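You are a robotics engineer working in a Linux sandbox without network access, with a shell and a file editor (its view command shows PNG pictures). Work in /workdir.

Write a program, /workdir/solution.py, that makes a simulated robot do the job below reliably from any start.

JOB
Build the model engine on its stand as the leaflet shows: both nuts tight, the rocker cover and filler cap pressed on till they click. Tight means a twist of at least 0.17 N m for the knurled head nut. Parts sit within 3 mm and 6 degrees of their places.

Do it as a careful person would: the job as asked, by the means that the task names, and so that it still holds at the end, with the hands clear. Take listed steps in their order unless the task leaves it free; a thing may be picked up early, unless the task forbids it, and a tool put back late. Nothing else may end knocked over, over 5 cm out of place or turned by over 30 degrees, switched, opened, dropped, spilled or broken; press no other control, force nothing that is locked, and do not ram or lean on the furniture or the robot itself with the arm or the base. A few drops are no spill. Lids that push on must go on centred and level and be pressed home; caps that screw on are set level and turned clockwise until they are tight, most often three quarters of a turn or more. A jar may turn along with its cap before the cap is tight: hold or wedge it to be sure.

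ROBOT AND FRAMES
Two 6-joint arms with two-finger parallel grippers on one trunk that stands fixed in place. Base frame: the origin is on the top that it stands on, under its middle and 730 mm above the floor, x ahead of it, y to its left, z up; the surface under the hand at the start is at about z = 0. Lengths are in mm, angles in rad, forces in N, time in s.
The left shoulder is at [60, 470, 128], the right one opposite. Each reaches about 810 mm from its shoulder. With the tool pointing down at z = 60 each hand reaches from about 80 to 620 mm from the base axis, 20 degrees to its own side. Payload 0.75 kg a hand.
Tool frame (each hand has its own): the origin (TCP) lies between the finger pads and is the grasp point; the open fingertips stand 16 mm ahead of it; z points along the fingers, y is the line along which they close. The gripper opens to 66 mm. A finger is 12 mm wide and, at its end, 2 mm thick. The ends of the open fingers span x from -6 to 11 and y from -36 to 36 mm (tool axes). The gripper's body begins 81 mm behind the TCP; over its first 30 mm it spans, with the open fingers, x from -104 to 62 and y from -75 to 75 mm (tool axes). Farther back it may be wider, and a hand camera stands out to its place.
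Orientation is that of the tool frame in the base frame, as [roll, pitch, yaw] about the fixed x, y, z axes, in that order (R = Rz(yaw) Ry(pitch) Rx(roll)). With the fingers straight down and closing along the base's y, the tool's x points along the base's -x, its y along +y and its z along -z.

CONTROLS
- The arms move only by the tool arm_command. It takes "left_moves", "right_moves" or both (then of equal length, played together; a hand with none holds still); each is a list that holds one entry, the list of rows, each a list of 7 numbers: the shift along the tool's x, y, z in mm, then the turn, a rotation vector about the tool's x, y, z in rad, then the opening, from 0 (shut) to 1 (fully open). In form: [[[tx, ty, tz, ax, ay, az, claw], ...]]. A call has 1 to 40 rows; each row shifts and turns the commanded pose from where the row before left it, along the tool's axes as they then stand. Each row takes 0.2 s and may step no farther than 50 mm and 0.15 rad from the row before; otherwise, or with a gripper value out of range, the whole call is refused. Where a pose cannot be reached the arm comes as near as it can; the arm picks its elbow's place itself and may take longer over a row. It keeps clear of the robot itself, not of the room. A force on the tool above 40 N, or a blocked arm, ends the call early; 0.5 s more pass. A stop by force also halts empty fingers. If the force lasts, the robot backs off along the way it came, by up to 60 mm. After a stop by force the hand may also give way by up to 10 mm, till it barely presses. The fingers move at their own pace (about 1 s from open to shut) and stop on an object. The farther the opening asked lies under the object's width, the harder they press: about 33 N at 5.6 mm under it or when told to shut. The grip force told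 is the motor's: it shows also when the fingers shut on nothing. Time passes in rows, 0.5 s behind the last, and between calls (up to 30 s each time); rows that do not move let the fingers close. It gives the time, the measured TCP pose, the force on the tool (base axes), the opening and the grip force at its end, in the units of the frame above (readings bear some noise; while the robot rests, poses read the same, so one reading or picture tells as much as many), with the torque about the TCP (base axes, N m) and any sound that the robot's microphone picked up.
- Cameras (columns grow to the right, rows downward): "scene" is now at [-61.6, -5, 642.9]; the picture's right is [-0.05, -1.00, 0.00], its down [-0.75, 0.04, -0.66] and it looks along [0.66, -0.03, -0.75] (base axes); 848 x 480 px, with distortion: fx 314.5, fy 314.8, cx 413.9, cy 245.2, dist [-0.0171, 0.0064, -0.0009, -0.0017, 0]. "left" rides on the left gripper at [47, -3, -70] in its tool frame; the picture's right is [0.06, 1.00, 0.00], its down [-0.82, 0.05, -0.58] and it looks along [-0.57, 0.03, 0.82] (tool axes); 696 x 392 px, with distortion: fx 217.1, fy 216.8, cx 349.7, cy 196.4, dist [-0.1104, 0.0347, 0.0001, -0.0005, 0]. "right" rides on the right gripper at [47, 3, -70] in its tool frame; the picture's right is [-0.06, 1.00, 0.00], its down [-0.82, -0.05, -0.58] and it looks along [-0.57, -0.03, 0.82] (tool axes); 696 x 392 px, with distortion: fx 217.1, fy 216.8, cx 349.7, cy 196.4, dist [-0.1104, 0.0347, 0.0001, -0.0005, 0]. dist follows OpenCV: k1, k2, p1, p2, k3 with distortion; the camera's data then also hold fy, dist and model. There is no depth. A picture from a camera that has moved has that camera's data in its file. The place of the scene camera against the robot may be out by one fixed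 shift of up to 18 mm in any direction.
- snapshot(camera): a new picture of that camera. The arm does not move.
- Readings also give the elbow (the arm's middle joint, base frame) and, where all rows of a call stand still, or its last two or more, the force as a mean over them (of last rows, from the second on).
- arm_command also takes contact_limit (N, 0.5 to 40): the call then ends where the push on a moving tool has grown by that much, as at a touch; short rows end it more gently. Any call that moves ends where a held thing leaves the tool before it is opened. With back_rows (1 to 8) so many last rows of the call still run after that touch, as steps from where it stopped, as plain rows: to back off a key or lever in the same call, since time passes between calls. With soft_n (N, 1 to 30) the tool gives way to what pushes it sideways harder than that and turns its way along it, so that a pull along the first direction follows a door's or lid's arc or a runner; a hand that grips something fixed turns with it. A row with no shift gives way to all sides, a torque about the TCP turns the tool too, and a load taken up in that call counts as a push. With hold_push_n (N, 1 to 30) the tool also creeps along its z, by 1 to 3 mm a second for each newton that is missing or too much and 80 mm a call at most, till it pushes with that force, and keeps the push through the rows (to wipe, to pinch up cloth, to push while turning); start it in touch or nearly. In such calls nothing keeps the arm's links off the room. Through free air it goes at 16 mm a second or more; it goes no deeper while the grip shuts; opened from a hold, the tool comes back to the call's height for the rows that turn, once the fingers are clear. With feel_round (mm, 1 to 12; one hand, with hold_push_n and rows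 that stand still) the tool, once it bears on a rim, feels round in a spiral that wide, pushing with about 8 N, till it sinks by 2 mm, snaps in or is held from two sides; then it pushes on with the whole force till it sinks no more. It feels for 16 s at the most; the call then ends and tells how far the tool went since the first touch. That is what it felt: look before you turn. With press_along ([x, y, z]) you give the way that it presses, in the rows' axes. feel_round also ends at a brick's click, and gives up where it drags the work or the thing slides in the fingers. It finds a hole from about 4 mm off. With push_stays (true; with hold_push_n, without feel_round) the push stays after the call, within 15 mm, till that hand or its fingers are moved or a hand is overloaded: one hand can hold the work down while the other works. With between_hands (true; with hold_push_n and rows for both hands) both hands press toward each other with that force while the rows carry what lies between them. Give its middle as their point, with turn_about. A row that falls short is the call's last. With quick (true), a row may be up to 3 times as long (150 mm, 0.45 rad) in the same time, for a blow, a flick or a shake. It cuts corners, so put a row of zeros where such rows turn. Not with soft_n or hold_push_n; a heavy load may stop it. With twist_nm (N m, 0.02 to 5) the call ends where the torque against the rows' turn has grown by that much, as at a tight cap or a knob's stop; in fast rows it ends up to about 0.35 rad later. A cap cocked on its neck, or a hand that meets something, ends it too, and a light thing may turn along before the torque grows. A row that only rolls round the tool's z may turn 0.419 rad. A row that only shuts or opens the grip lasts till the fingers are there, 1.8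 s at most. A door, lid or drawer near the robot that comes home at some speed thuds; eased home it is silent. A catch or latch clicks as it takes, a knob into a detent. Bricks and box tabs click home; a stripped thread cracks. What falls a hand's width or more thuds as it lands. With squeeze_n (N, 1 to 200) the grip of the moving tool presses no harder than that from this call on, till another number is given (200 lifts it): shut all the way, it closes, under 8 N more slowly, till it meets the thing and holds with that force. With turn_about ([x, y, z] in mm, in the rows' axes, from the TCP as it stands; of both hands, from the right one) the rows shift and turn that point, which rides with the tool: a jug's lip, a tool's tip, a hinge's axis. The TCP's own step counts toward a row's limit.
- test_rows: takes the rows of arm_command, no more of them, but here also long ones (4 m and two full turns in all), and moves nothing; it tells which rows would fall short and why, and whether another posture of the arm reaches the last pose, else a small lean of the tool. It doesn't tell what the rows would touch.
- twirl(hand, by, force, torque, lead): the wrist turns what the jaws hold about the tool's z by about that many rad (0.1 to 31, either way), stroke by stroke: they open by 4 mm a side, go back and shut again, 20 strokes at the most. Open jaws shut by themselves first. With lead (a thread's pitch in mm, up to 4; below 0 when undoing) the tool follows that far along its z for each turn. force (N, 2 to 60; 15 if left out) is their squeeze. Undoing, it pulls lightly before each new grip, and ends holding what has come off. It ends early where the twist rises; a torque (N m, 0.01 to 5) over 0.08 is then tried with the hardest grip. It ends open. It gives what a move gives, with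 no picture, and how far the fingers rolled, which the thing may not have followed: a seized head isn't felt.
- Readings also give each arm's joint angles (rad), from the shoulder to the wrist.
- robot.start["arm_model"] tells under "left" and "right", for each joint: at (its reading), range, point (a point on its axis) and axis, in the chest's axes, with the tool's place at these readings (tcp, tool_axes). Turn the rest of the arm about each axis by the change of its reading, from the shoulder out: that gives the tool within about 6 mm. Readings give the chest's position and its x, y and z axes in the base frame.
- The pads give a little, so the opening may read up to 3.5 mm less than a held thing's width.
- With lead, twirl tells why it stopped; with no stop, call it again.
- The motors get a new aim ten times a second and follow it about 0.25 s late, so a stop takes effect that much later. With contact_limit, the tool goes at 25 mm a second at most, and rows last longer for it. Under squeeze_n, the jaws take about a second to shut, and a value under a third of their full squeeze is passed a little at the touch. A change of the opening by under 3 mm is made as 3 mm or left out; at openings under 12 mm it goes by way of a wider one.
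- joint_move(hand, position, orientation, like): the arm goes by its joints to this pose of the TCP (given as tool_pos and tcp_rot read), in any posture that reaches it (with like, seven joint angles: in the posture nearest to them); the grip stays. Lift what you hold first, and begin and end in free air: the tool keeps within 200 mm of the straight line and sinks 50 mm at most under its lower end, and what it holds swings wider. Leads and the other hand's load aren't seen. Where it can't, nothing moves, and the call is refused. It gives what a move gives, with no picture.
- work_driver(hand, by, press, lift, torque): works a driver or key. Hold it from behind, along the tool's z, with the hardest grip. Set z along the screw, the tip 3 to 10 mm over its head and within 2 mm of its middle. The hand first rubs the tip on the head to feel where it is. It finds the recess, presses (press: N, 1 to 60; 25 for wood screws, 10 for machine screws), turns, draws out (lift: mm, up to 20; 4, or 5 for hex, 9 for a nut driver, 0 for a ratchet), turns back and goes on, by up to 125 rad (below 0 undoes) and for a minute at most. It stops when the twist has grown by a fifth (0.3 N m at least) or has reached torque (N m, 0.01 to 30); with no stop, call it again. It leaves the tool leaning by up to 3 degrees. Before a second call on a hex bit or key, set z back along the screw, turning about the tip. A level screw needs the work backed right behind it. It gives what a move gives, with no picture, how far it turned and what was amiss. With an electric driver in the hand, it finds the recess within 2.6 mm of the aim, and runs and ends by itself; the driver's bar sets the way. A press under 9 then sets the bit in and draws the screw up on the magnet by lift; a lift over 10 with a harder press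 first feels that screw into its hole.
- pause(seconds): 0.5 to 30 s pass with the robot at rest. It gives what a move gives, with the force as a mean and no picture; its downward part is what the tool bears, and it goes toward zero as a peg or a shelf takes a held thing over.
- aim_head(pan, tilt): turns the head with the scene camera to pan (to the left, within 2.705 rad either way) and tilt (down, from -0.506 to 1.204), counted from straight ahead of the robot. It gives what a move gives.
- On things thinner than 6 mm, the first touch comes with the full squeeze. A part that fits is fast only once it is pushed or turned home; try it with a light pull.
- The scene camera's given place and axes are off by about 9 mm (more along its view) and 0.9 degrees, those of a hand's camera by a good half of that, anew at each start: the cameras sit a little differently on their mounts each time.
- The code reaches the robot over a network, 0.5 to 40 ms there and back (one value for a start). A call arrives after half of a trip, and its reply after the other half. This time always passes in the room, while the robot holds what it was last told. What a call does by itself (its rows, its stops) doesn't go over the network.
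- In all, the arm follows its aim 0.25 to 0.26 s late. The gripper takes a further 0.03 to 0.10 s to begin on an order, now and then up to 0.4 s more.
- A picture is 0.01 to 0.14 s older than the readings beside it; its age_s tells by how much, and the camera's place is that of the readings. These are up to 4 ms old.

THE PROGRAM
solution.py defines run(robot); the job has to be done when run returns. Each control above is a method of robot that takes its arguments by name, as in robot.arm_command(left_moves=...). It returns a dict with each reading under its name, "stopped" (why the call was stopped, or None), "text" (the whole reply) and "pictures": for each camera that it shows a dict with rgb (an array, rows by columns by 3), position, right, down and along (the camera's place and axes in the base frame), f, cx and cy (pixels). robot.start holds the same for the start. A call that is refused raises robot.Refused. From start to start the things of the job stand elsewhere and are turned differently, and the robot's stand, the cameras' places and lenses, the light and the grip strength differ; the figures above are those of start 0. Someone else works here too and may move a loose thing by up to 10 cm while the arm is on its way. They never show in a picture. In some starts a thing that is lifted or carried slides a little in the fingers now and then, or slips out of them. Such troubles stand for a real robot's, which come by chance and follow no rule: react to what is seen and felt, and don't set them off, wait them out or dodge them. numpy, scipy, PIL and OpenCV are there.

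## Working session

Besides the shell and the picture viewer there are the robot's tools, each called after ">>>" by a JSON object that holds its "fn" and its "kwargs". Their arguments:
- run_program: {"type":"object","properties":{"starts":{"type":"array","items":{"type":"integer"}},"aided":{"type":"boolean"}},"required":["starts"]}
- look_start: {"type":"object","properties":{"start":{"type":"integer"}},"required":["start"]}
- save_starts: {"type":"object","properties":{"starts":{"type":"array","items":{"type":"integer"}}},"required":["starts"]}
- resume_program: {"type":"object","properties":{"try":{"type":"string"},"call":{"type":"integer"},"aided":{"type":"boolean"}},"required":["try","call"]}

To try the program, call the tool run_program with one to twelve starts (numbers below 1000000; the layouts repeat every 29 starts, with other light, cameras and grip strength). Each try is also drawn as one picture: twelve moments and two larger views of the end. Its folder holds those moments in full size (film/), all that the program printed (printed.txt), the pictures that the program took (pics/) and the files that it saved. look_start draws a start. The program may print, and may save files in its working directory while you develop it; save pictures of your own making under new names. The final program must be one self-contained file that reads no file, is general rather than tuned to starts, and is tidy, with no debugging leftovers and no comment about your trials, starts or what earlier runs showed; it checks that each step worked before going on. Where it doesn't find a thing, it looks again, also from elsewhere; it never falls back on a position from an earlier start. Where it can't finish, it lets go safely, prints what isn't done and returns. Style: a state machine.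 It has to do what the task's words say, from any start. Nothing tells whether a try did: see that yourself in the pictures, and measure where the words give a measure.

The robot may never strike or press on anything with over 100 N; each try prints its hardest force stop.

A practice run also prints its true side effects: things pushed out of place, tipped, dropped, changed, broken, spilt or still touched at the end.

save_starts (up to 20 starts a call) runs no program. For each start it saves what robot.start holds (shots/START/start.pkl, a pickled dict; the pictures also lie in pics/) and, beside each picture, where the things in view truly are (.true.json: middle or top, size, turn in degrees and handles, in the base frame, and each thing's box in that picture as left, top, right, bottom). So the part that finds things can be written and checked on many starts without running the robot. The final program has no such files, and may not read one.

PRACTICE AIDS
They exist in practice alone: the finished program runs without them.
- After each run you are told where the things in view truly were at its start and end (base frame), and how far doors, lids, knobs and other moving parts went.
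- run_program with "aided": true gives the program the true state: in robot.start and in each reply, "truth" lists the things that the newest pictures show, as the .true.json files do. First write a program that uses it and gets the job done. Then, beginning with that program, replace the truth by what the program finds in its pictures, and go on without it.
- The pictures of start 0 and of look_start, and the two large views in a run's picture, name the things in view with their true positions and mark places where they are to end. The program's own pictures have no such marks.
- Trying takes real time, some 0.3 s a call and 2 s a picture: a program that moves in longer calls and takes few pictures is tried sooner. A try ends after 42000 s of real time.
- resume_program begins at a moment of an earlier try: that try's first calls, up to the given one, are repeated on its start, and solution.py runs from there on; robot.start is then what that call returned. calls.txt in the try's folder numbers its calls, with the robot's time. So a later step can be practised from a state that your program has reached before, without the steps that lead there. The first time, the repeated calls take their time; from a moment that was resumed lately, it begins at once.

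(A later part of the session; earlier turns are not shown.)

>>> {"fn": "run_program", "kwargs": {"starts": [448,449,450,451,452,453,454,455,456,457,458,459], "aided": true}}

```text
start 448: the program ran to its end; ended at 1012 s after 1280 calls; force stops 0; side effects: none; picture: runs/064_start448/film.png
truly, at the start (base frame, mm): engine display stand middle [207.0, -33.0, 68.0], turned -168.0 degrees; model engine block middle [472.0, 165.0, 30.0], turned -91.0 degrees; model piston middle [222.0, 209.0, 21.0], turned 7.0 degrees; model piston middle [378.0, 1.0, 21.0], turned 76.0 degrees; model piston middle [238.0, 84.0, 21.0], turned 61.0 degrees; model piston middle [216.0, 271.0, 21.0], turned 18.0 degrees; model head gasket middle [387.0, 167.0, 19.0], turned -91.0 degrees; model cylinder head middle [446.0, -251.0, 28.0], turned -91.0 degrees; model air cleaner middle [499.0, -370.0, 18.0], turned -10.0 degrees; model exhaust stack middle [298.0, -344.0, 39.0], turned -35.0 degrees; model radiator core middle [450.0, 284.0, 54.0], turned -91.0 degrees; model oil filter middle [370.0, 70.0, 26.0], turned 15.0 degrees; knurled head nut middle [426.0, -406.0, 16.0], turned 161.0 degrees; knurled head nut middle [258.0, -389.0, 16.0], turned -164.0 degrees; model rocker cover middle [346.0, -224.0, 21.0], turned -91.0 degrees; model filler cap middle [292.0, -170.0, 16.0], turned 129.0 degrees
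truly, at the end (base frame, mm): engine display stand middle [208.0, -31.0, 68.0], turned -168.0 degrees; model engine block middle [201.0, -32.0, 72.0], turned 12.0 degrees; model piston middle [213.0, -30.0, 74.0], turned 79.0 degrees; model piston middle [164.0, -40.0, 79.0], turned -91.0 degrees; model piston middle [188.0, -35.0, 73.0], turned 87.0 degrees; model piston middle [237.0, -25.0, 81.0], turned 91.0 degrees; model head gasket middle [199.0, -32.0, 94.0], turned 12.0 degrees; model cylinder head middle [200.0, -36.0, 114.0], turned -168.0 degrees; model air cleaner middle [208.0, -75.0, 132.0], turned 2.0 degrees; model exhaust stack middle [163.0, -1.0, 140.0], turned 24.0 degrees; model radiator core middle [295.0, -12.0, 70.0], turned 12.0 degrees; model oil filter middle [243.0, 19.0, 41.0], turned 14.0 degrees; knurled head nut middle [144.0, -44.0, 121.0], turned -144.0 degrees; knurled head nut middle [254.0, -21.0, 123.0], turned -128.0 degrees; model rocker cover middle [199.0, -33.0, 127.0], turned -168.0 degrees; model filler cap middle [199.0, -33.0, 139.0], turned 174.0 degrees
LEFT []

start 449: the program ran to its end; ended at 1163 s after 1017 calls; force stops 0; side effects: none; picture: runs/064_start449/film.png
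truly, at the start (base frame, mm): engine display stand middle [404.0, -19.0, 70.0], turned -99.0 degrees; model engine block middle [473.0, 177.0, 30.0], turned -90.0 degrees; model piston middle [242.0, 26.0, 21.0], turned -99.0 degrees; model piston middle [219.0, 123.0, 21.0], turned 135.0 degrees; model piston middle [289.0, 338.0, 21.0], turned -89.0 degrees; model piston middle [262.0, -78.0, 21.0], turned 100.0 degrees; model head gasket middle [388.0, 177.0, 19.0], turned -90.0 degrees; model cylinder head middle [456.0, -240.0, 28.0], turned -90.0 degrees; model air cleaner middle [354.0, -332.0, 18.0], turned -139.0 degrees; model exhaust stack middle [230.0, -310.0, 39.0], turned -37.0 degrees; model radiator core middle [448.0, 295.0, 54.0], turned -90.0 degrees; model oil filter middle [248.0, 286.0, 26.0], turned 120.0 degrees; knurled head nut middle [487.0, -351.0, 16.0], turned 40.0 degrees; knurled head nut middle [506.0, -446.0, 7.0], turned 39.0 degrees; model rocker cover middle [267.0, -396.0, 21.0], turned -138.0 degrees; model filler cap middle [232.0, -13.0, 16.0], turned -62.0 degrees
truly, at the end (base frame, mm): engine display stand middle [381.0, -13.0, 70.0], turned -98.0 degrees; model engine block middle [379.0, -22.0, 74.0], turned 81.0 degrees; model head gasket middle [379.0, -21.0, 96.0], turned -99.0 degrees; model cylinder head middle [383.0, -21.0, 116.0], turned -99.0 degrees; model air cleaner middle [423.0, -28.0, 134.0], turned -131.0 degrees; model exhaust stack middle [338.0, -42.0, 143.0], turned -32.0 degrees; model radiator core middle [394.0, 75.0, 70.0], turned -99.0 degrees; model oil filter middle [345.0, 36.0, 42.0], turned -177.0 degrees; knurled head nut middle [388.0, 34.0, 124.0], turned 68.0 degrees; knurled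 head nut middle [371.0, -77.0, 124.0], turned -9.0 degrees; model rocker cover middle [380.0, -21.0, 129.0], turned -98.0 degrees; model filler cap middle [380.0, -21.0, 141.0], turned -70.0 degrees; silicone tub middle [647.0, 443.0, 50.0], turned -76.0 degrees; yellow resin bottle middle [677.0, -477.0, 63.0], turned -98.0 degrees; teal resin bottle middle [647.0, -572.0, 63.0], turned -118.0 degrees; engine project board middle [358.0, -35.0, 12.0], turned -90.0 degrees
LEFT []

start 450: the program ran to its end; ended at 3029 s after 1686 calls; force stops 1, the hardest at 302 N; side effects: engine block broken; cylinder head broken; bit~1/4 is still touched; bit~1/4 does not stay where it was left; picture: runs/064_start450/film.png
truly, at the start (base frame, mm): engine display stand middle [356.0, -42.0, 70.0], turned -90.0 degrees; model engine block middle [471.0, 162.0, 30.0], turned -90.0 degrees; model piston middle [233.0, 288.0, 21.0], turned 110.0 degrees; model piston middle [236.0, 205.0, 21.0], turned -80.0 degrees; model piston middle [288.0, 287.0, 21.0], turned 154.0 degrees; model piston middle [222.0, 67.0, 21.0], turned -40.0 degrees; model head gasket middle [386.0, 162.0, 19.0], turned -90.0 degrees; model cylinder head middle [455.0, -255.0, 28.0], turned -90.0 degrees; model air cleaner middle [462.0, -383.0, 18.0], turned -73.0 degrees; model exhaust stack middle [370.0, -303.0, 39.0], turned 48.0 degrees; model radiator core middle [447.0, 280.0, 54.0], turned -90.0 degrees; model oil filter middle [538.0, 352.0, 17.0], turned 69.0 degrees; knurled head nut middle [224.0, -41.0, 16.0], turned -8.0 degrees; knurled head nut middle [261.0, -83.0, 16.0], turned -116.0 degrees; model rocker cover middle [245.0, -323.0, 21.0], turned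 84.0 degrees; model filler cap middle [327.0, -308.0, 16.0], turned -7.0 degrees
truly, at the end (base frame, mm): engine display stand middle [366.0, -202.0, 70.0], turned -155.0 degrees; model engine block middle [-8549.0, 7949.0, -60702.0], turned 42.0 degrees; model piston middle [435.0, -449.0, 10.0], turned 160.0 degrees; model piston middle [369.0, -356.0, 19.0], turned -161.0 degrees; model piston middle [401.0, -197.0, 65.0], turned 126.0 degrees; model head gasket middle [359.0, -205.0, 70.0], turned -155.0 degrees; model cylinder head middle [-8549.0, 8946.0, -60711.0], turned -162.0 degrees; model air cleaner middle [462.0, -384.0, 18.0], turned -72.0 degrees; model exhaust stack middle [386.0, -392.0, 18.0], turned -8.0 degrees; model radiator core middle [446.0, -163.0, 70.0], turned -154.0 degrees; model oil filter middle [349.0, -113.0, 26.0], turned -144.0 degrees; knurled head nut middle [409.0, -181.0, 124.0], turned 15.0 degrees; knurled head nut middle [308.0, -229.0, 124.0], turned -130.0 degrees; model rocker cover middle [245.0, -323.0, 21.0], turned 84.0 degrees; model filler cap middle [336.0, -324.0, 16.0], turned -2.0 degrees; engine project board middle [356.0, -50.0, 12.0], turned -90.0 degrees
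LEFT ['nut', 'rocker cover', 'filler cap', 'exhaust stack', 'air cleaner'] the arm fell short

start 451: the program ran to its end; ended at 1211 s after 1015 calls; force stops 0; side effects: none; picture: runs/064_start451/film.png
truly, at the start (base frame, mm): engine display stand middle [404.0, -28.0, 70.0], turned -84.0 degrees; model engine block middle [477.0, 165.0, 30.0], turned -90.0 degrees; model piston middle [175.0, 49.0, 10.0], turned -93.0 degrees; model piston middle [473.0, 317.0, 21.0], turned 147.0 degrees; model piston middle [371.0, 325.0, 21.0], turned -106.0 degrees; model piston middle [249.0, 328.0, 21.0], turned -39.0 degrees; model head gasket middle [392.0, 165.0, 19.0], turned -90.0 degrees; model cylinder head middle [461.0, -252.0, 28.0], turned -90.0 degrees; model air cleaner middle [428.0, -446.0, 14.0], turned -90.0 degrees; model exhaust stack middle [287.0, -419.0, 39.0], turned -27.0 degrees; model radiator core middle [452.0, 283.0, 54.0], turned -90.0 degrees; model oil filter middle [529.0, 345.0, 17.0], turned -101.0 degrees; knurled head nut middle [332.0, -176.0, 16.0], turned 115.0 degrees; knurled head nut middle [371.0, -220.0, 16.0], turned -38.0 degrees; model rocker cover middle [219.0, -320.0, 21.0], turned 118.0 degrees; model filler cap middle [248.0, -6.0, 16.0], turned -5.0 degrees
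truly, at the end (base frame, mm): engine display stand middle [360.0, -23.0, 70.0], turned -85.0 degrees; model engine block middle [361.0, -31.0, 74.0], turned -84.0 degrees; model head gasket middle [360.0, -30.0, 96.0], turned -85.0 degrees; model cylinder head middle [364.0, -31.0, 116.0], turned -85.0 degrees; model air cleaner middle [405.0, -27.0, 134.0], turned 21.0 degrees; model exhaust stack middle [326.0, -62.0, 143.0], turned 9.0 degrees; model radiator core middle [352.0, 66.0, 70.0], turned -85.0 degrees; model oil filter middle [314.0, 17.0, 42.0], turned -158.0 degrees; knurled head nut middle [356.0, 25.0, 124.0], turned 40.0 degrees; knurled head nut middle [366.0, -86.0, 124.0], turned -30.0 degrees; model rocker cover middle [361.0, -31.0, 129.0], turned 96.0 degrees; model filler cap middle [361.0, -31.0, 141.0], turned -105.0 degrees; engine project board middle [362.0, -47.0, 12.0], turned -90.0 degrees; yellow resin bottle middle [677.0, -477.0, 63.0], turned -98.0 degrees; silicone tub middle [647.0, 443.0, 50.0], turned -76.0 degrees; teal resin bottle middle [647.0, -572.0, 63.0], turned -118.0 degrees
LEFT []

start 452: the program ran to its end; ended at 1116 s after 895 calls; force stops 0; side effects: none; picture: runs/064_start452/film.png
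truly, at the start (base frame, mm): engine display stand middle [346.0, -30.0, 70.0], turned -92.0 degrees; model engine block middle [468.0, 170.0, 30.0], turned -92.0 degrees; model piston middle [342.0, 306.0, 21.0], turned 32.0 degrees; model piston middle [370.0, 370.0, 10.0], turned -5.0 degrees; model piston middle [289.0, 335.0, 21.0], turned -77.0 degrees; model piston middle [260.0, 127.0, 21.0], turned -171.0 degrees; model head gasket middle [383.0, 173.0, 19.0], turned -92.0 degrees; model cylinder head middle [438.0, -246.0, 28.0], turned -92.0 degrees; model air cleaner middle [310.0, -360.0, 18.0], turned 86.0 degrees; model exhaust stack middle [349.0, -417.0, 39.0], turned 67.0 degrees; model radiator core middle [447.0, 289.0, 54.0], turned -92.0 degrees; model oil filter middle [243.0, 73.0, 26.0], turned -164.0 degrees; knurled head nut middle [199.0, -303.0, 16.0], turned 3.0 degrees; knurled head nut middle [429.0, -375.0, 16.0], turned 12.0 degrees; model rocker cover middle [227.0, -34.0, 21.0], turned -15.0 degrees; model filler cap middle [311.0, -267.0, 16.0], turned 48.0 degrees
truly, at the end (base frame, mm): engine display stand middle [347.0, -29.0, 70.0], turned -90.0 degrees; model engine block middle [346.0, -37.0, 74.0], turned 90.0 degrees; model head gasket middle [346.0, -37.0, 96.0], turned -90.0 degrees; model cylinder head middle [350.0, -37.0, 116.0], turned -90.0 degrees; model air cleaner middle [390.0, -38.0, 134.0], turned 70.0 degrees; model exhaust stack middle [308.0, -65.0, 143.0], turned 112.0 degrees; model radiator core middle [347.0, 60.0, 70.0], turned -90.0 degrees; model oil filter middle [306.0, 15.0, 42.0], turned 150.0 degrees; knurled head nut middle [347.0, 19.0, 124.0], turned -40.0 degrees; knurled head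 nut middle [347.0, -93.0, 124.0], turned 71.0 degrees; model rocker cover middle [347.0, -37.0, 129.0], turned -90.0 degrees; model filler cap middle [347.0, -37.0, 141.0], turned 62.0 degrees; yellow resin bottle middle [677.0, -477.0, 63.0], turned -98.0 degrees; engine project board middle [346.0, -38.0, 12.0], turned -92.0 degrees; teal resin bottle middle [647.0, -572.0, 63.0], turned -118.0 degrees; silicone tub middle [647.0, 443.0, 50.0], turned -76.0 degrees
LEFT [] stopped in row 4 (right hand): the held thing left the tool; the commanded pose is now the measured one

start 453: the program ran to its end; ended at 1049 s after 827 calls; force stops 0; side effects: none; picture: runs/064_start453/film.png
truly, at the start (base frame, mm): engine display stand middle [357.0, -45.0, 70.0], turned 3.0 degrees; model engine block middle [462.0, 170.0, 30.0], turned -90.0 degrees; model piston middle [352.0, 281.0, 21.0], turned -96.0 degrees; model piston middle [217.0, -25.0, 21.0], turned 81.0 degrees; model piston middle [295.0, 203.0, 21.0], turned -116.0 degrees; model piston middle [284.0, 79.0, 21.0], turned 31.0 degrees; model head gasket middle [377.0, 170.0, 19.0], turned -90.0 degrees; model cylinder head middle [444.0, -247.0, 28.0], turned -90.0 degrees; model air cleaner middle [328.0, -330.0, 18.0], turned 18.0 degrees; model exhaust stack middle [501.0, -355.0, 39.0], turned 95.0 degrees; model radiator core middle [437.0, 288.0, 54.0], turned -90.0 degrees; model oil filter middle [210.0, 170.0, 26.0], turned -51.0 degrees; knurled head nut middle [345.0, -181.0, 16.0], turned -42.0 degrees; knurled head nut middle [281.0, -206.0, 16.0], turned -67.0 degrees; model rocker cover middle [306.0, -426.0, 20.0], turned -16.0 degrees; model filler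 cap middle [436.0, -376.0, 16.0], turned 12.0 degrees
truly, at the end (base frame, mm): engine display stand middle [346.0, -61.0, 70.0], turned -11.0 degrees; model engine block middle [354.0, -62.0, 74.0], turned -11.0 degrees; model piston middle [317.0, -55.0, 82.0], turned -94.0 degrees; model piston middle [390.0, -69.0, 82.0], turned 82.0 degrees; model piston middle [342.0, -60.0, 75.0], turned -100.0 degrees; model piston middle [366.0, -64.0, 75.0], turned -11.0 degrees; model head gasket middle [353.0, -62.0, 96.0], turned 169.0 degrees; model cylinder head middle [355.0, -59.0, 116.0], turned -11.0 degrees; model air cleaner middle [363.0, -19.0, 134.0], turned 68.0 degrees; model exhaust stack middle [375.0, -105.0, 143.0], turned 54.0 degrees; model radiator core middle [259.0, -44.0, 70.0], turned -11.0 degrees; model oil filter middle [294.0, -93.0, 42.0], turned -48.0 degrees; knurled head nut middle [408.0, -73.0, 124.0], turned 64.0 degrees; knurled head nut middle [299.0, -51.0, 124.0], turned -56.0 degrees; model rocker cover middle [354.0, -62.0, 129.0], turned -11.0 degrees; model filler cap middle [354.0, -62.0, 141.0], turned 62.0 degrees
LEFT []

start 454: the program ran to its end; ended at 1068 s after 948 calls; force stops 0; side effects: none; picture: runs/064_start454/film.png
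truly, at the start (base frame, mm): engine display stand middle [343.0, -35.0, 70.0], turned -90.0 degrees; model engine block middle [460.0, 181.0, 30.0], turned -94.0 degrees; model piston middle [321.0, 363.0, 10.0], turned -179.0 degrees; model piston middle [237.0, 47.0, 21.0], turned 92.0 degrees; model piston middle [281.0, 312.0, 21.0], turned -112.0 degrees; model piston middle [205.0, 11.0, 21.0], turned -70.0 degrees; model head gasket middle [374.0, 168.0, 19.0], turned -90.0 degrees; model cylinder head middle [440.0, -249.0, 28.0], turned -90.0 degrees; model air cleaner middle [332.0, -419.0, 18.0], turned -113.0 degrees; model exhaust stack middle [437.0, -401.0, 39.0], turned 8.0 degrees; model radiator core middle [434.0, 286.0, 54.0], turned -90.0 degrees; model oil filter middle [199.0, 231.0, 26.0], turned 52.0 degrees; knurled head nut middle [198.0, 59.0, 16.0], turned 108.0 degrees; knurled head nut middle [267.0, -352.0, 16.0], turned 5.0 degrees; model rocker cover middle [340.0, -223.0, 21.0], turned -90.0 degrees; model filler cap middle [212.0, -313.0, 16.0], turned 72.0 degrees
truly, at the end (base frame, mm): engine display stand middle [342.0, -38.0, 70.0], turned -91.0 degrees; model engine block middle [342.0, -45.0, 74.0], turned 90.0 degrees; model head gasket middle [342.0, -46.0, 96.0], turned -90.0 degrees; model cylinder head middle [346.0, -46.0, 116.0], turned -90.0 degrees; model air cleaner middle [386.0, -46.0, 134.0], turned -97.0 degrees; model exhaust stack middle [304.0, -74.0, 143.0], turned 54.0 degrees; model radiator core middle [343.0, 51.0, 70.0], turned -91.0 degrees; model oil filter middle [301.0, 7.0, 42.0], turned 126.0 degrees; knurled head nut middle [342.0, 10.0, 124.0], turned 114.0 degrees; knurled head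 nut middle [341.0, -102.0, 124.0], turned 26.0 degrees; model rocker cover middle [342.0, -46.0, 129.0], turned 90.0 degrees; model filler cap middle [342.0, -46.0, 141.0], turned 86.0 degrees; silicone tub middle [647.0, 443.0, 50.0], turned -76.0 degrees; yellow resin bottle middle [677.0, -477.0, 63.0], turned -98.0 degrees; engine project board middle [343.0, -43.0, 12.0], turned -90.0 degrees; teal resin bottle middle [647.0, -572.0, 63.0], turned -118.0 degrees
LEFT []

start 455: the program ran to its end; ended at 1117 s after 977 calls; force stops 0; side effects: none; picture: runs/064_start455/film.png
truly, at the start (base frame, mm): engine display stand middle [379.0, -39.0, 70.0], turned 56.0 degrees; model engine block middle [477.0, 165.0, 30.0], turned -90.0 degrees; model piston middle [259.0, 175.0, 21.0], turned 180.0 degrees; model piston middle [540.0, 221.0, 12.0], turned -175.0 degrees; model piston middle [203.0, -25.0, 21.0], turned 168.0 degrees; model piston middle [266.0, 331.0, 21.0], turned 100.0 degrees; model head gasket middle [392.0, 165.0, 19.0], turned -90.0 degrees; model cylinder head middle [461.0, -252.0, 28.0], turned -90.0 degrees; model air cleaner middle [441.0, -407.0, 18.0], turned -77.0 degrees; model exhaust stack middle [171.0, -297.0, 9.0], turned -92.0 degrees; model radiator core middle [452.0, 283.0, 54.0], turned -90.0 degrees; model oil filter middle [416.0, 320.0, 26.0], turned 92.0 degrees; knurled head nut middle [366.0, -405.0, 16.0], turned 72.0 degrees; knurled head nut middle [353.0, -277.0, 16.0], turned 120.0 degrees; model rocker cover middle [291.0, -324.0, 21.0], turned -89.0 degrees; model filler cap middle [214.0, -62.0, 16.0], turned 36.0 degrees
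truly, at the end (base frame, mm): engine display stand middle [346.0, -30.0, 70.0], turned 65.0 degrees; model engine block middle [349.0, -22.0, 74.0], turned 65.0 degrees; model head gasket middle [349.0, -23.0, 96.0], turned -115.0 degrees; model cylinder head middle [346.0, -21.0, 116.0], turned 65.0 degrees; model air cleaner middle [310.0, -4.0, 134.0], turned -100.0 degrees; model exhaust stack middle [396.0, -13.0, 143.0], turned -148.0 degrees; model radiator core middle [309.0, -111.0, 70.0], turned -115.0 degrees; model oil filter middle [366.0, -87.0, 42.0], turned 80.0 degrees; knurled head nut middle [373.0, 28.0, 124.0], turned 75.0 degrees; knurled head nut middle [326.0, -74.0, 124.0], turned 157.0 degrees; model rocker cover middle [349.0, -23.0, 129.0], turned -115.0 degrees; model filler cap middle [349.0, -23.0, 141.0], turned -154.0 degrees; silicone tub middle [647.0, 443.0, 50.0], turned -76.0 degrees; yellow resin bottle middle [677.0, -477.0, 63.0], turned -98.0 degrees; teal resin bottle middle [647.0, -572.0, 63.0], turned -118.0 degrees; engine project board middle [362.0, -47.0, 12.0], turned -90.0 degrees
LEFT []

start 456: the program ran to its end; ended at 1104 s after 907 calls; force stops 0; side effects: none; picture: runs/064_start456/film.png
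truly, at the start (base frame, mm): engine display stand middle [362.0, -35.0, 70.0], turned 53.0 degrees; model engine block middle [477.0, 165.0, 30.0], turned -90.0 degrees; model piston middle [295.0, 194.0, 21.0], turned 15.0 degrees; model piston middle [330.0, 316.0, 21.0], turned -111.0 degrees; model piston middle [242.0, 214.0, 21.0], turned -127.0 degrees; model piston middle [317.0, 238.0, 21.0], turned 104.0 degrees; model head gasket middle [392.0, 165.0, 19.0], turned -90.0 degrees; model cylinder head middle [461.0, -252.0, 28.0], turned -90.0 degrees; model air cleaner middle [508.0, -354.0, 18.0], turned 170.0 degrees; model exhaust stack middle [282.0, -368.0, 39.0], turned -84.0 degrees; model radiator core middle [452.0, 283.0, 54.0], turned -90.0 degrees; model oil filter middle [203.0, 2.0, 26.0], turned 72.0 degrees; knurled head nut middle [222.0, -366.0, 16.0], turned 96.0 degrees; knurled head nut middle [343.0, -404.0, 16.0], turned 133.0 degrees; model rocker cover middle [475.0, -440.0, 19.0], turned -92.0 degrees; model filler cap middle [382.0, -318.0, 16.0], turned -62.0 degrees
truly, at the end (base frame, mm): engine display stand middle [321.0, -29.0, 70.0], turned 63.0 degrees; model engine block middle [324.0, -21.0, 74.0], turned 63.0 degrees; model head gasket middle [325.0, -22.0, 96.0], turned -117.0 degrees; model cylinder head middle [321.0, -20.0, 116.0], turned 63.0 degrees; model air cleaner middle [286.0, -2.0, 134.0], turned -99.0 degrees; model exhaust stack middle [371.0, -13.0, 143.0], turned -39.0 degrees; model radiator core middle [281.0, -109.0, 70.0], turned -117.0 degrees; model oil filter middle [339.0, -87.0, 42.0], turned 3.0 degrees; knurled head nut middle [300.0, -72.0, 124.0], turned 131.0 degrees; knurled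 head nut middle [350.0, 28.0, 124.0], turned -175.0 degrees; model rocker cover middle [325.0, -21.0, 129.0], turned 63.0 degrees; model filler cap middle [325.0, -21.0, 141.0], turned -14.0 degrees; yellow resin bottle middle [677.0, -477.0, 63.0], turned -98.0 degrees; teal resin bottle middle [647.0, -572.0, 63.0], turned -118.0 degrees; silicone tub middle [647.0, 443.0, 50.0], turned -76.0 degrees; engine project board middle [362.0, -47.0, 12.0], turned -90.0 degrees
LEFT []

start 457: the program ran to its end; ended at 1146 s after 1003 calls; force stops 0; side effects: none; picture: runs/064_start457/film.png
truly, at the start (base frame, mm): engine display stand middle [280.0, -39.0, 70.0], turned -23.0 degrees; model engine block middle [458.0, 161.0, 30.0], turned -88.0 degrees; model piston middle [411.0, 320.0, 21.0], turned 144.0 degrees; model piston middle [346.0, 293.0, 21.0], turned 3.0 degrees; model piston middle [236.0, 267.0, 21.0], turned -137.0 degrees; model piston middle [246.0, 96.0, 21.0], turned -65.0 degrees; model head gasket middle [373.0, 158.0, 19.0], turned -88.0 degrees; model cylinder head middle [454.0, -256.0, 28.0], turned -88.0 degrees; model air cleaner middle [505.0, -368.0, 18.0], turned -154.0 degrees; model exhaust stack middle [350.0, -278.0, 39.0], turned 97.0 degrees; model radiator core middle [430.0, 278.0, 54.0], turned -88.0 degrees; model oil filter middle [266.0, 352.0, 17.0], turned -85.0 degrees; knurled head nut middle [284.0, -280.0, 16.0], turned -111.0 degrees; knurled head nut middle [189.0, -314.0, 10.0], turned -69.0 degrees; model rocker cover middle [334.0, -431.0, 21.0], turned 156.0 degrees; model filler cap middle [299.0, -351.0, 16.0], turned 57.0 degrees
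truly, at the end (base frame, mm): engine display stand middle [276.0, -39.0, 70.0], turned -18.0 degrees; model engine block middle [284.0, -41.0, 74.0], turned 162.0 degrees; model piston middle [320.0, -53.0, 83.0], turned -23.0 degrees; model piston middle [296.0, -45.0, 76.0], turned -1.0 degrees; model piston middle [248.0, -30.0, 82.0], turned -93.0 degrees; model piston middle [272.0, -38.0, 76.0], turned -38.0 degrees; model head gasket middle [284.0, -41.0, 96.0], turned -18.0 degrees; model cylinder head middle [285.0, -37.0, 116.0], turned -18.0 degrees; model air cleaner middle [297.0, 0.0, 134.0], turned -143.0 degrees; model exhaust stack middle [299.0, -85.0, 143.0], turned 120.0 degrees; model radiator core middle [191.0, -12.0, 70.0], turned -18.0 degrees; model oil filter middle [221.0, -65.0, 42.0], turned -134.0 degrees; knurled head nut middle [230.0, -24.0, 124.0], turned -75.0 degrees; knurled head nut middle [337.0, -58.0, 124.0], turned 69.0 degrees; model rocker cover middle [284.0, -41.0, 129.0], turned 162.0 degrees; model filler cap middle [284.0, -41.0, 141.0], turned 69.0 degrees
LEFT []

start 458: the program ran to its end; ended at 1110 s after 887 calls; force stops 0; side effects: none; picture: runs/064_start458/film.png
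truly, at the start (base frame, mm): engine display stand middle [288.0, -28.0, 70.0], turned 17.0 degrees; model engine block middle [477.0, 165.0, 30.0], turned -90.0 degrees; model piston middle [441.0, 332.0, 21.0], turned 116.0 degrees; model piston middle [258.0, 94.0, 21.0], turned 180.0 degrees; model piston middle [508.0, 267.0, 21.0], turned -147.0 degrees; model head gasket middle [392.0, 165.0, 19.0], turned -90.0 degrees; model cylinder head middle [461.0, -252.0, 28.0], turned -90.0 degrees; model air cleaner middle [214.0, -343.0, 18.0], turned -113.0 degrees; model exhaust stack middle [383.0, -252.0, 39.0], turned 49.0 degrees; model radiator core middle [452.0, 283.0, 54.0], turned -90.0 degrees; model oil filter middle [208.0, 164.0, 26.0], turned -113.0 degrees; knurled head nut middle [269.0, -141.0, 16.0], turned 92.0 degrees; knurled head nut middle [470.0, -400.0, 16.0], turned 117.0 degrees; model rocker cover middle [340.0, -387.0, 21.0], turned 16.0 degrees; model filler cap middle [490.0, -359.0, 16.0], turned -177.0 degrees; engine project board middle [362.0, -47.0, 12.0], turned -90.0 degrees
truly, at the end (base frame, mm): engine display stand middle [289.0, -35.0, 70.0], turned 11.0 degrees; model engine block middle [297.0, -34.0, 74.0], turned -170.0 degrees; model piston middle [310.0, -32.0, 75.0], turned -99.0 degrees; model piston middle [285.0, -36.0, 75.0], turned 160.0 degrees; model piston middle [261.0, -41.0, 83.0], turned -95.0 degrees; model piston middle [334.0, -27.0, 82.0], turned -121.0 degrees; model head gasket middle [296.0, -34.0, 96.0], turned -169.0 degrees; model cylinder head middle [296.0, -30.0, 116.0], turned 11.0 degrees; model air cleaner middle [289.0, 10.0, 134.0], turned -49.0 degrees; model exhaust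 stack middle [331.0, -66.0, 143.0], turned 92.0 degrees; model radiator core middle [202.0, -52.0, 70.0], turned 10.0 degrees; model oil filter middle [254.0, -85.0, 42.0], turned -87.0 degrees; knurled head nut middle [242.0, -44.0, 124.0], turned -159.0 degrees; knurled head nut middle [352.0, -24.0, 124.0], turned 155.0 degrees; model rocker cover middle [297.0, -34.0, 129.0], turned 11.0 degrees; model filler cap middle [297.0, -34.0, 141.0], turned -149.0 degrees
LEFT []

start 459: the program ran to its end; ended at 1330 s after 1094 calls; force stops 0; side effects: filler cap is still touched; picture: runs/064_start459/film.png
truly, at the start (base frame, mm): engine display stand middle [300.0, -32.0, 70.0], turned 128.0 degrees; model engine block middle [475.0, 137.0, 30.0], turned 94.0 degrees; model piston middle [481.0, 236.0, 21.0], turned -15.0 degrees; model piston middle [485.0, 320.0, 21.0], turned -22.0 degrees; model piston middle [375.0, 285.0, 21.0], turned 40.0 degrees; model piston middle [306.0, 317.0, 21.0], turned -97.0 degrees; model head gasket middle [392.0, 165.0, 19.0], turned -90.0 degrees; model cylinder head middle [461.0, -252.0, 28.0], turned -90.0 degrees; model air cleaner middle [228.0, -331.0, 18.0], turned 44.0 degrees; model exhaust stack middle [333.0, -376.0, 39.0], turned -180.0 degrees; model radiator core middle [452.0, 283.0, 54.0], turned -90.0 degrees; model oil filter middle [206.0, 179.0, 26.0], turned 82.0 degrees; knurled head nut middle [311.0, -247.0, 16.0], turned 93.0 degrees; knurled head nut middle [424.0, -352.0, 16.0], turned -4.0 degrees; model rocker cover middle [378.0, -265.0, 21.0], turned -91.0 degrees; model filler cap middle [405.0, -437.0, 10.0], turned -4.0 degrees
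truly, at the end (base frame, mm): engine display stand middle [292.0, -34.0, 70.0], turned 133.0 degrees; model engine block middle [287.0, -28.0, 74.0], turned 133.0 degrees; model piston middle [279.0, -18.0, 75.0], turned -49.0 degrees; model piston middle [261.0, 0.0, 82.0], turned -55.0 degrees; model piston middle [295.0, -37.0, 75.0], turned 11.0 degrees; model piston middle [312.0, -55.0, 82.0], turned -117.0 degrees; model head gasket middle [287.0, -29.0, 96.0], turned -47.0 degrees; model cylinder head middle [283.0, -30.0, 116.0], turned 133.0 degrees; model air cleaner middle [228.0, -331.0, 18.0], turned 44.0 degrees; model exhaust stack middle [333.0, -376.0, 39.0], turned -180.0 degrees; model radiator core middle [352.0, -100.0, 70.0], turned -47.0 degrees; model oil filter middle [352.0, -38.0, 42.0], turned -172.0 degrees; knurled head nut middle [324.0, -69.0, 124.0], turned 117.0 degrees; knurled head nut middle [248.0, 13.0, 124.0], turned 32.0 degrees; model rocker cover middle [286.0, -27.0, 129.0], turned -47.0 degrees; model filler cap middle [287.0, -29.0, 159.0], turned -180.0 degrees
LEFT ['filler cap', 'exhaust stack', 'air cleaner'] the filler cap would not go onto its seat
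```

```bash
cd /workdir && ls && ls runs | tail -15 && grep -n -i "crash\|setback\|stopped" runs/064_start450/log.txt | head -40
```

```text
dev
pics
runs
shots
sol_054.py
solution.py
solution_043.py.bak
src
src_023
src_041
src_043
src_050
src_051
src_054
src_064
start0
061_start445
062_start445
063_start445
064_start448
064_start449
064_start450
064_start451
064_start452
064_start453
064_start454
064_start455
064_start456
064_start457
064_start458
064_start459
469:  [629] arm_command stopped in row 5 (left hand): the torque grew by the amount asked; the commanded pose is now the measured one {}
541:  [765] arm_command stopped in row 12 (right hand): the torque grew by the amount asked; the commanded pose is now the measured one {}
558:Setback: the nut is not home
570:  [817] arm_command stopped in row 15 (right hand): the force on the tool passed its limit at 302 N (the readings are from after the stop); the commanded pose is now the measured one {'heard': 'crash, crash, thud'}
571:Setback: stopped in row 15 (right hand): the force on the tool passed its limit at 302 N (the readings are from after the stop); the commanded pose is now the measured one
580:Setback: the arm fell short
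1356:Setback: the arm fell short
1358:STOPPED BY TEST
```

```bash
cd /workdir && wc -l src/*.py && cat src/m_job.py
```

```text
   107 src/a_geometry.py
   128 src/b_shape.py
   410 src/c_kit.py
    51 src/d_linkage.py
   166 src/e_belief.py
   189 src/f_picture.py
   214 src/g_arm.py
   162 src/h_world.py
   245 src/i_finding.py
   370 src/j_plan.py
   195 src/k_scout.py
   446 src/l_handling.py
   188 src/m_job.py
  2871 total
from l_handling import *
# ----------------------------------------------------------------------------
# The job, as a state machine: each state does one thing and names the next
# ----------------------------------------------------------------------------


class Job:
    MOST_SETBACKS, MOST_MOVES, MOST_PLACES, MOST_STROKES = 5, 10, 45, 16

    def __init__(self, robot):
        self.robot, self.world = robot, World(robot)
        self.scout = Scout(self.world)
        self.steps = [(kind, seat) for kind in KINDS for seat in kind.seats]
        self.handling, self.trouble = None, ''
        self.setbacks = self.moves = self.drags = self.strokes = 0

    def run(self, state):
        while state:
            try:
                state = state()
            except (Setback, Stopped, self.robot.Refused) as trouble:
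                print('Setback:', trouble)
                self.trouble, self.setbacks = str(trouble), self.setbacks + 1
                if state == self.finish:
                    break
                state = self.recover if self.setbacks <= self.MOST_SETBACKS else self.finish
        if self.steps:
            print(f'Given up ({self.trouble}). Not done:', ', '.join(kind.name for kind, _ in self.steps))
        else:
            print('The engine is built.')

    def give_up(self, trouble):
        self.trouble = trouble
        return self.finish

    def survey(self):
        for arm in self.world.arms:
            arm.take_aim(arm.linkage.angles(PARKED[arm.side]))
        for pan in (0.0, 0.25, -0.25):
            self.scout.survey(pan)
            if self.world.stand.found and self.world.named('radiator').found:
                break
        return self.calibrate if self.world.stand.found else self.give_up('the stand was not found')

    def calibrate(self):
        for arm in self.world.arms:
            if not arm.calibrated:
                park(self.world, arm)
                if self.scout.calibrate(arm) < 4:
                    raise Setback(f'the {arm.side} camera did not see the parts')
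                arm.calibrated = True
        return self.search

    def search(self):
        if self.scout.missing(large=True):
            park(self.world)
            self.scout.survey(0.15 * (self.setbacks % 3 - 1))
        if not self.world.stand.found:
            raise Setback('the stand was not found')
        self.scout.search(self.MOST_PLACES)
        if not self.loose_parts():
            raise Setback(f'no {self.steps[0][0].name} was found')
        return self.choose

    def loose_parts(self):
        return [part for part in self.world.present() if part.kind is self.steps[0][0] and not part.mounted]

    def choose(self):
        if not self.steps:
            return self.finish
        world, (kind, seat), self.handling = self.world, self.steps[0], None
        if not self.loose_parts() or not world.stand.found:
            return self.search
        self.moves += 1
        if self.moves > self.MOST_MOVES:
            return self.give_up(f'the {kind.name} could not be brought to its place')
        move = StandPlanner(world).next_move(0.8 + 0.1 * self.drags) if kind is KINDS[0] else Move()
        if not move.arm:
            place = world.named(kind.host).world @ pose(seat)
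            for part in sorted(self.loose_parts(), key=lambda part: (round(tilt_of(part.world)), part.middle[0])):
                move = Planner(world, part, place).next_move()
                if move.arm:
                    break
            else:
                for part in self.loose_parts():
                    part.found = False
                raise Setback(f'the {kind.name} is out of reach')
        self.handling, self.strokes = Handling(world, move, seat), 0
        return self.pick

    def pick(self):
        handling = self.handling
        if not handling.reach():
            return self.choose if handling.part.found else self.search
        handling.take()
        if handling.kind is STAND:
            return self.drag
        return self.insert if handling.move.mounts else self.set_down

    def drag(self):
        self.drags += 1
        self.handling.drag()
        return self.choose

    def set_down(self):
        self.handling.set_down()
        return self.choose if self.handling.part.found else self.search

    def insert(self):
        self.handling.carry()
        self.handling.insert()
        return self.fasten()

    def fasten(self):
        return {'piston': self.push, 'nut': self.screw}.get(self.handling.kind.name, self.check)

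    def push(self):
        if not self.handling.push_piston():
            raise Setback('the piston stuck in its bore')
        return self.check

    def screw(self):
        self.strokes += 1
        if self.strokes == 1:
            self.handling.face_nut()
        if self.strokes > self.MOST_STROKES:
            return self.give_up('the nut did not get tight')
        return self.tighten if self.handling.stroke(slowly=self.strokes > 5) or self.strokes > 9 else self.screw

    def tighten(self):
        return self.check if self.handling.tighten() else self.screw

    def check(self):
        """Sees that the part sits in its place; one that went home but does not show is sought on the table."""
        handling, part = self.handling, self.handling.part
        part.found = seen = handling.look_at_seat()
        if not seen:
            self.scout.search(5)
            if not part.mounted:
                raise Setback(f'the {part.name} fell off its seat')
        part.found = True
        if (seen and not handling.in_place()) or (part.kind.clicks and not handling.clicked):
            part.hand_to(GROUND)
            part.mounted = False
            raise Setback(f'the {part.name} is not home')
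        if not seen:
            print(f'The {part.name} was felt to go home and is not on the table, but does not show on its seat.')
        self.steps.pop(0)
        self.handling, self.setbacks, self.moves = None, 0, 0
        return self.choose

    def recover(self):
        """Frees the hands after a setback, and takes the job up again where it stands."""
        if not all(arm.calibrated for arm in self.world.arms):
            return self.calibrate if self.world.stand.found else self.survey
        handling = self.handling
        if handling is None:
            return self.search
        arm, part = handling.arm, handling.part
        arm.read(self.robot.pause(seconds=1.0))
        if part.held and part.kind is not STAND and arm.width > part.kind.width - 7:
            handling.get_clear()
            if part.kind.ways == ROUND or (self.setbacks % 2 == 0 and not part.kind.has_holder):
                handling.turn_back()
            return self.insert if handling.move.mounts else self.set_down
        arm.jaws(max(arm.opening, part.kind.width + 8))
        if part.held:
            handling.write_off()
        if part.mounted:
            return self.fasten()
        handling.rise(30)
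        return self.choose if part.found else self.search

    def finish(self):
        """Puts down what is still in a hand, and takes the hands clear."""
        handling = self.handling
        if handling and handling.part.held and handling.kind is STAND:
            handling.release(GROUND, WIDEST)
        elif handling and handling.part.held:
            handling.turn_back()
            handling.set_down()
        if self.world.board.found:
            park(self.world)


def run(robot):
    job = Job(robot)
    job.run(job.survey)
```

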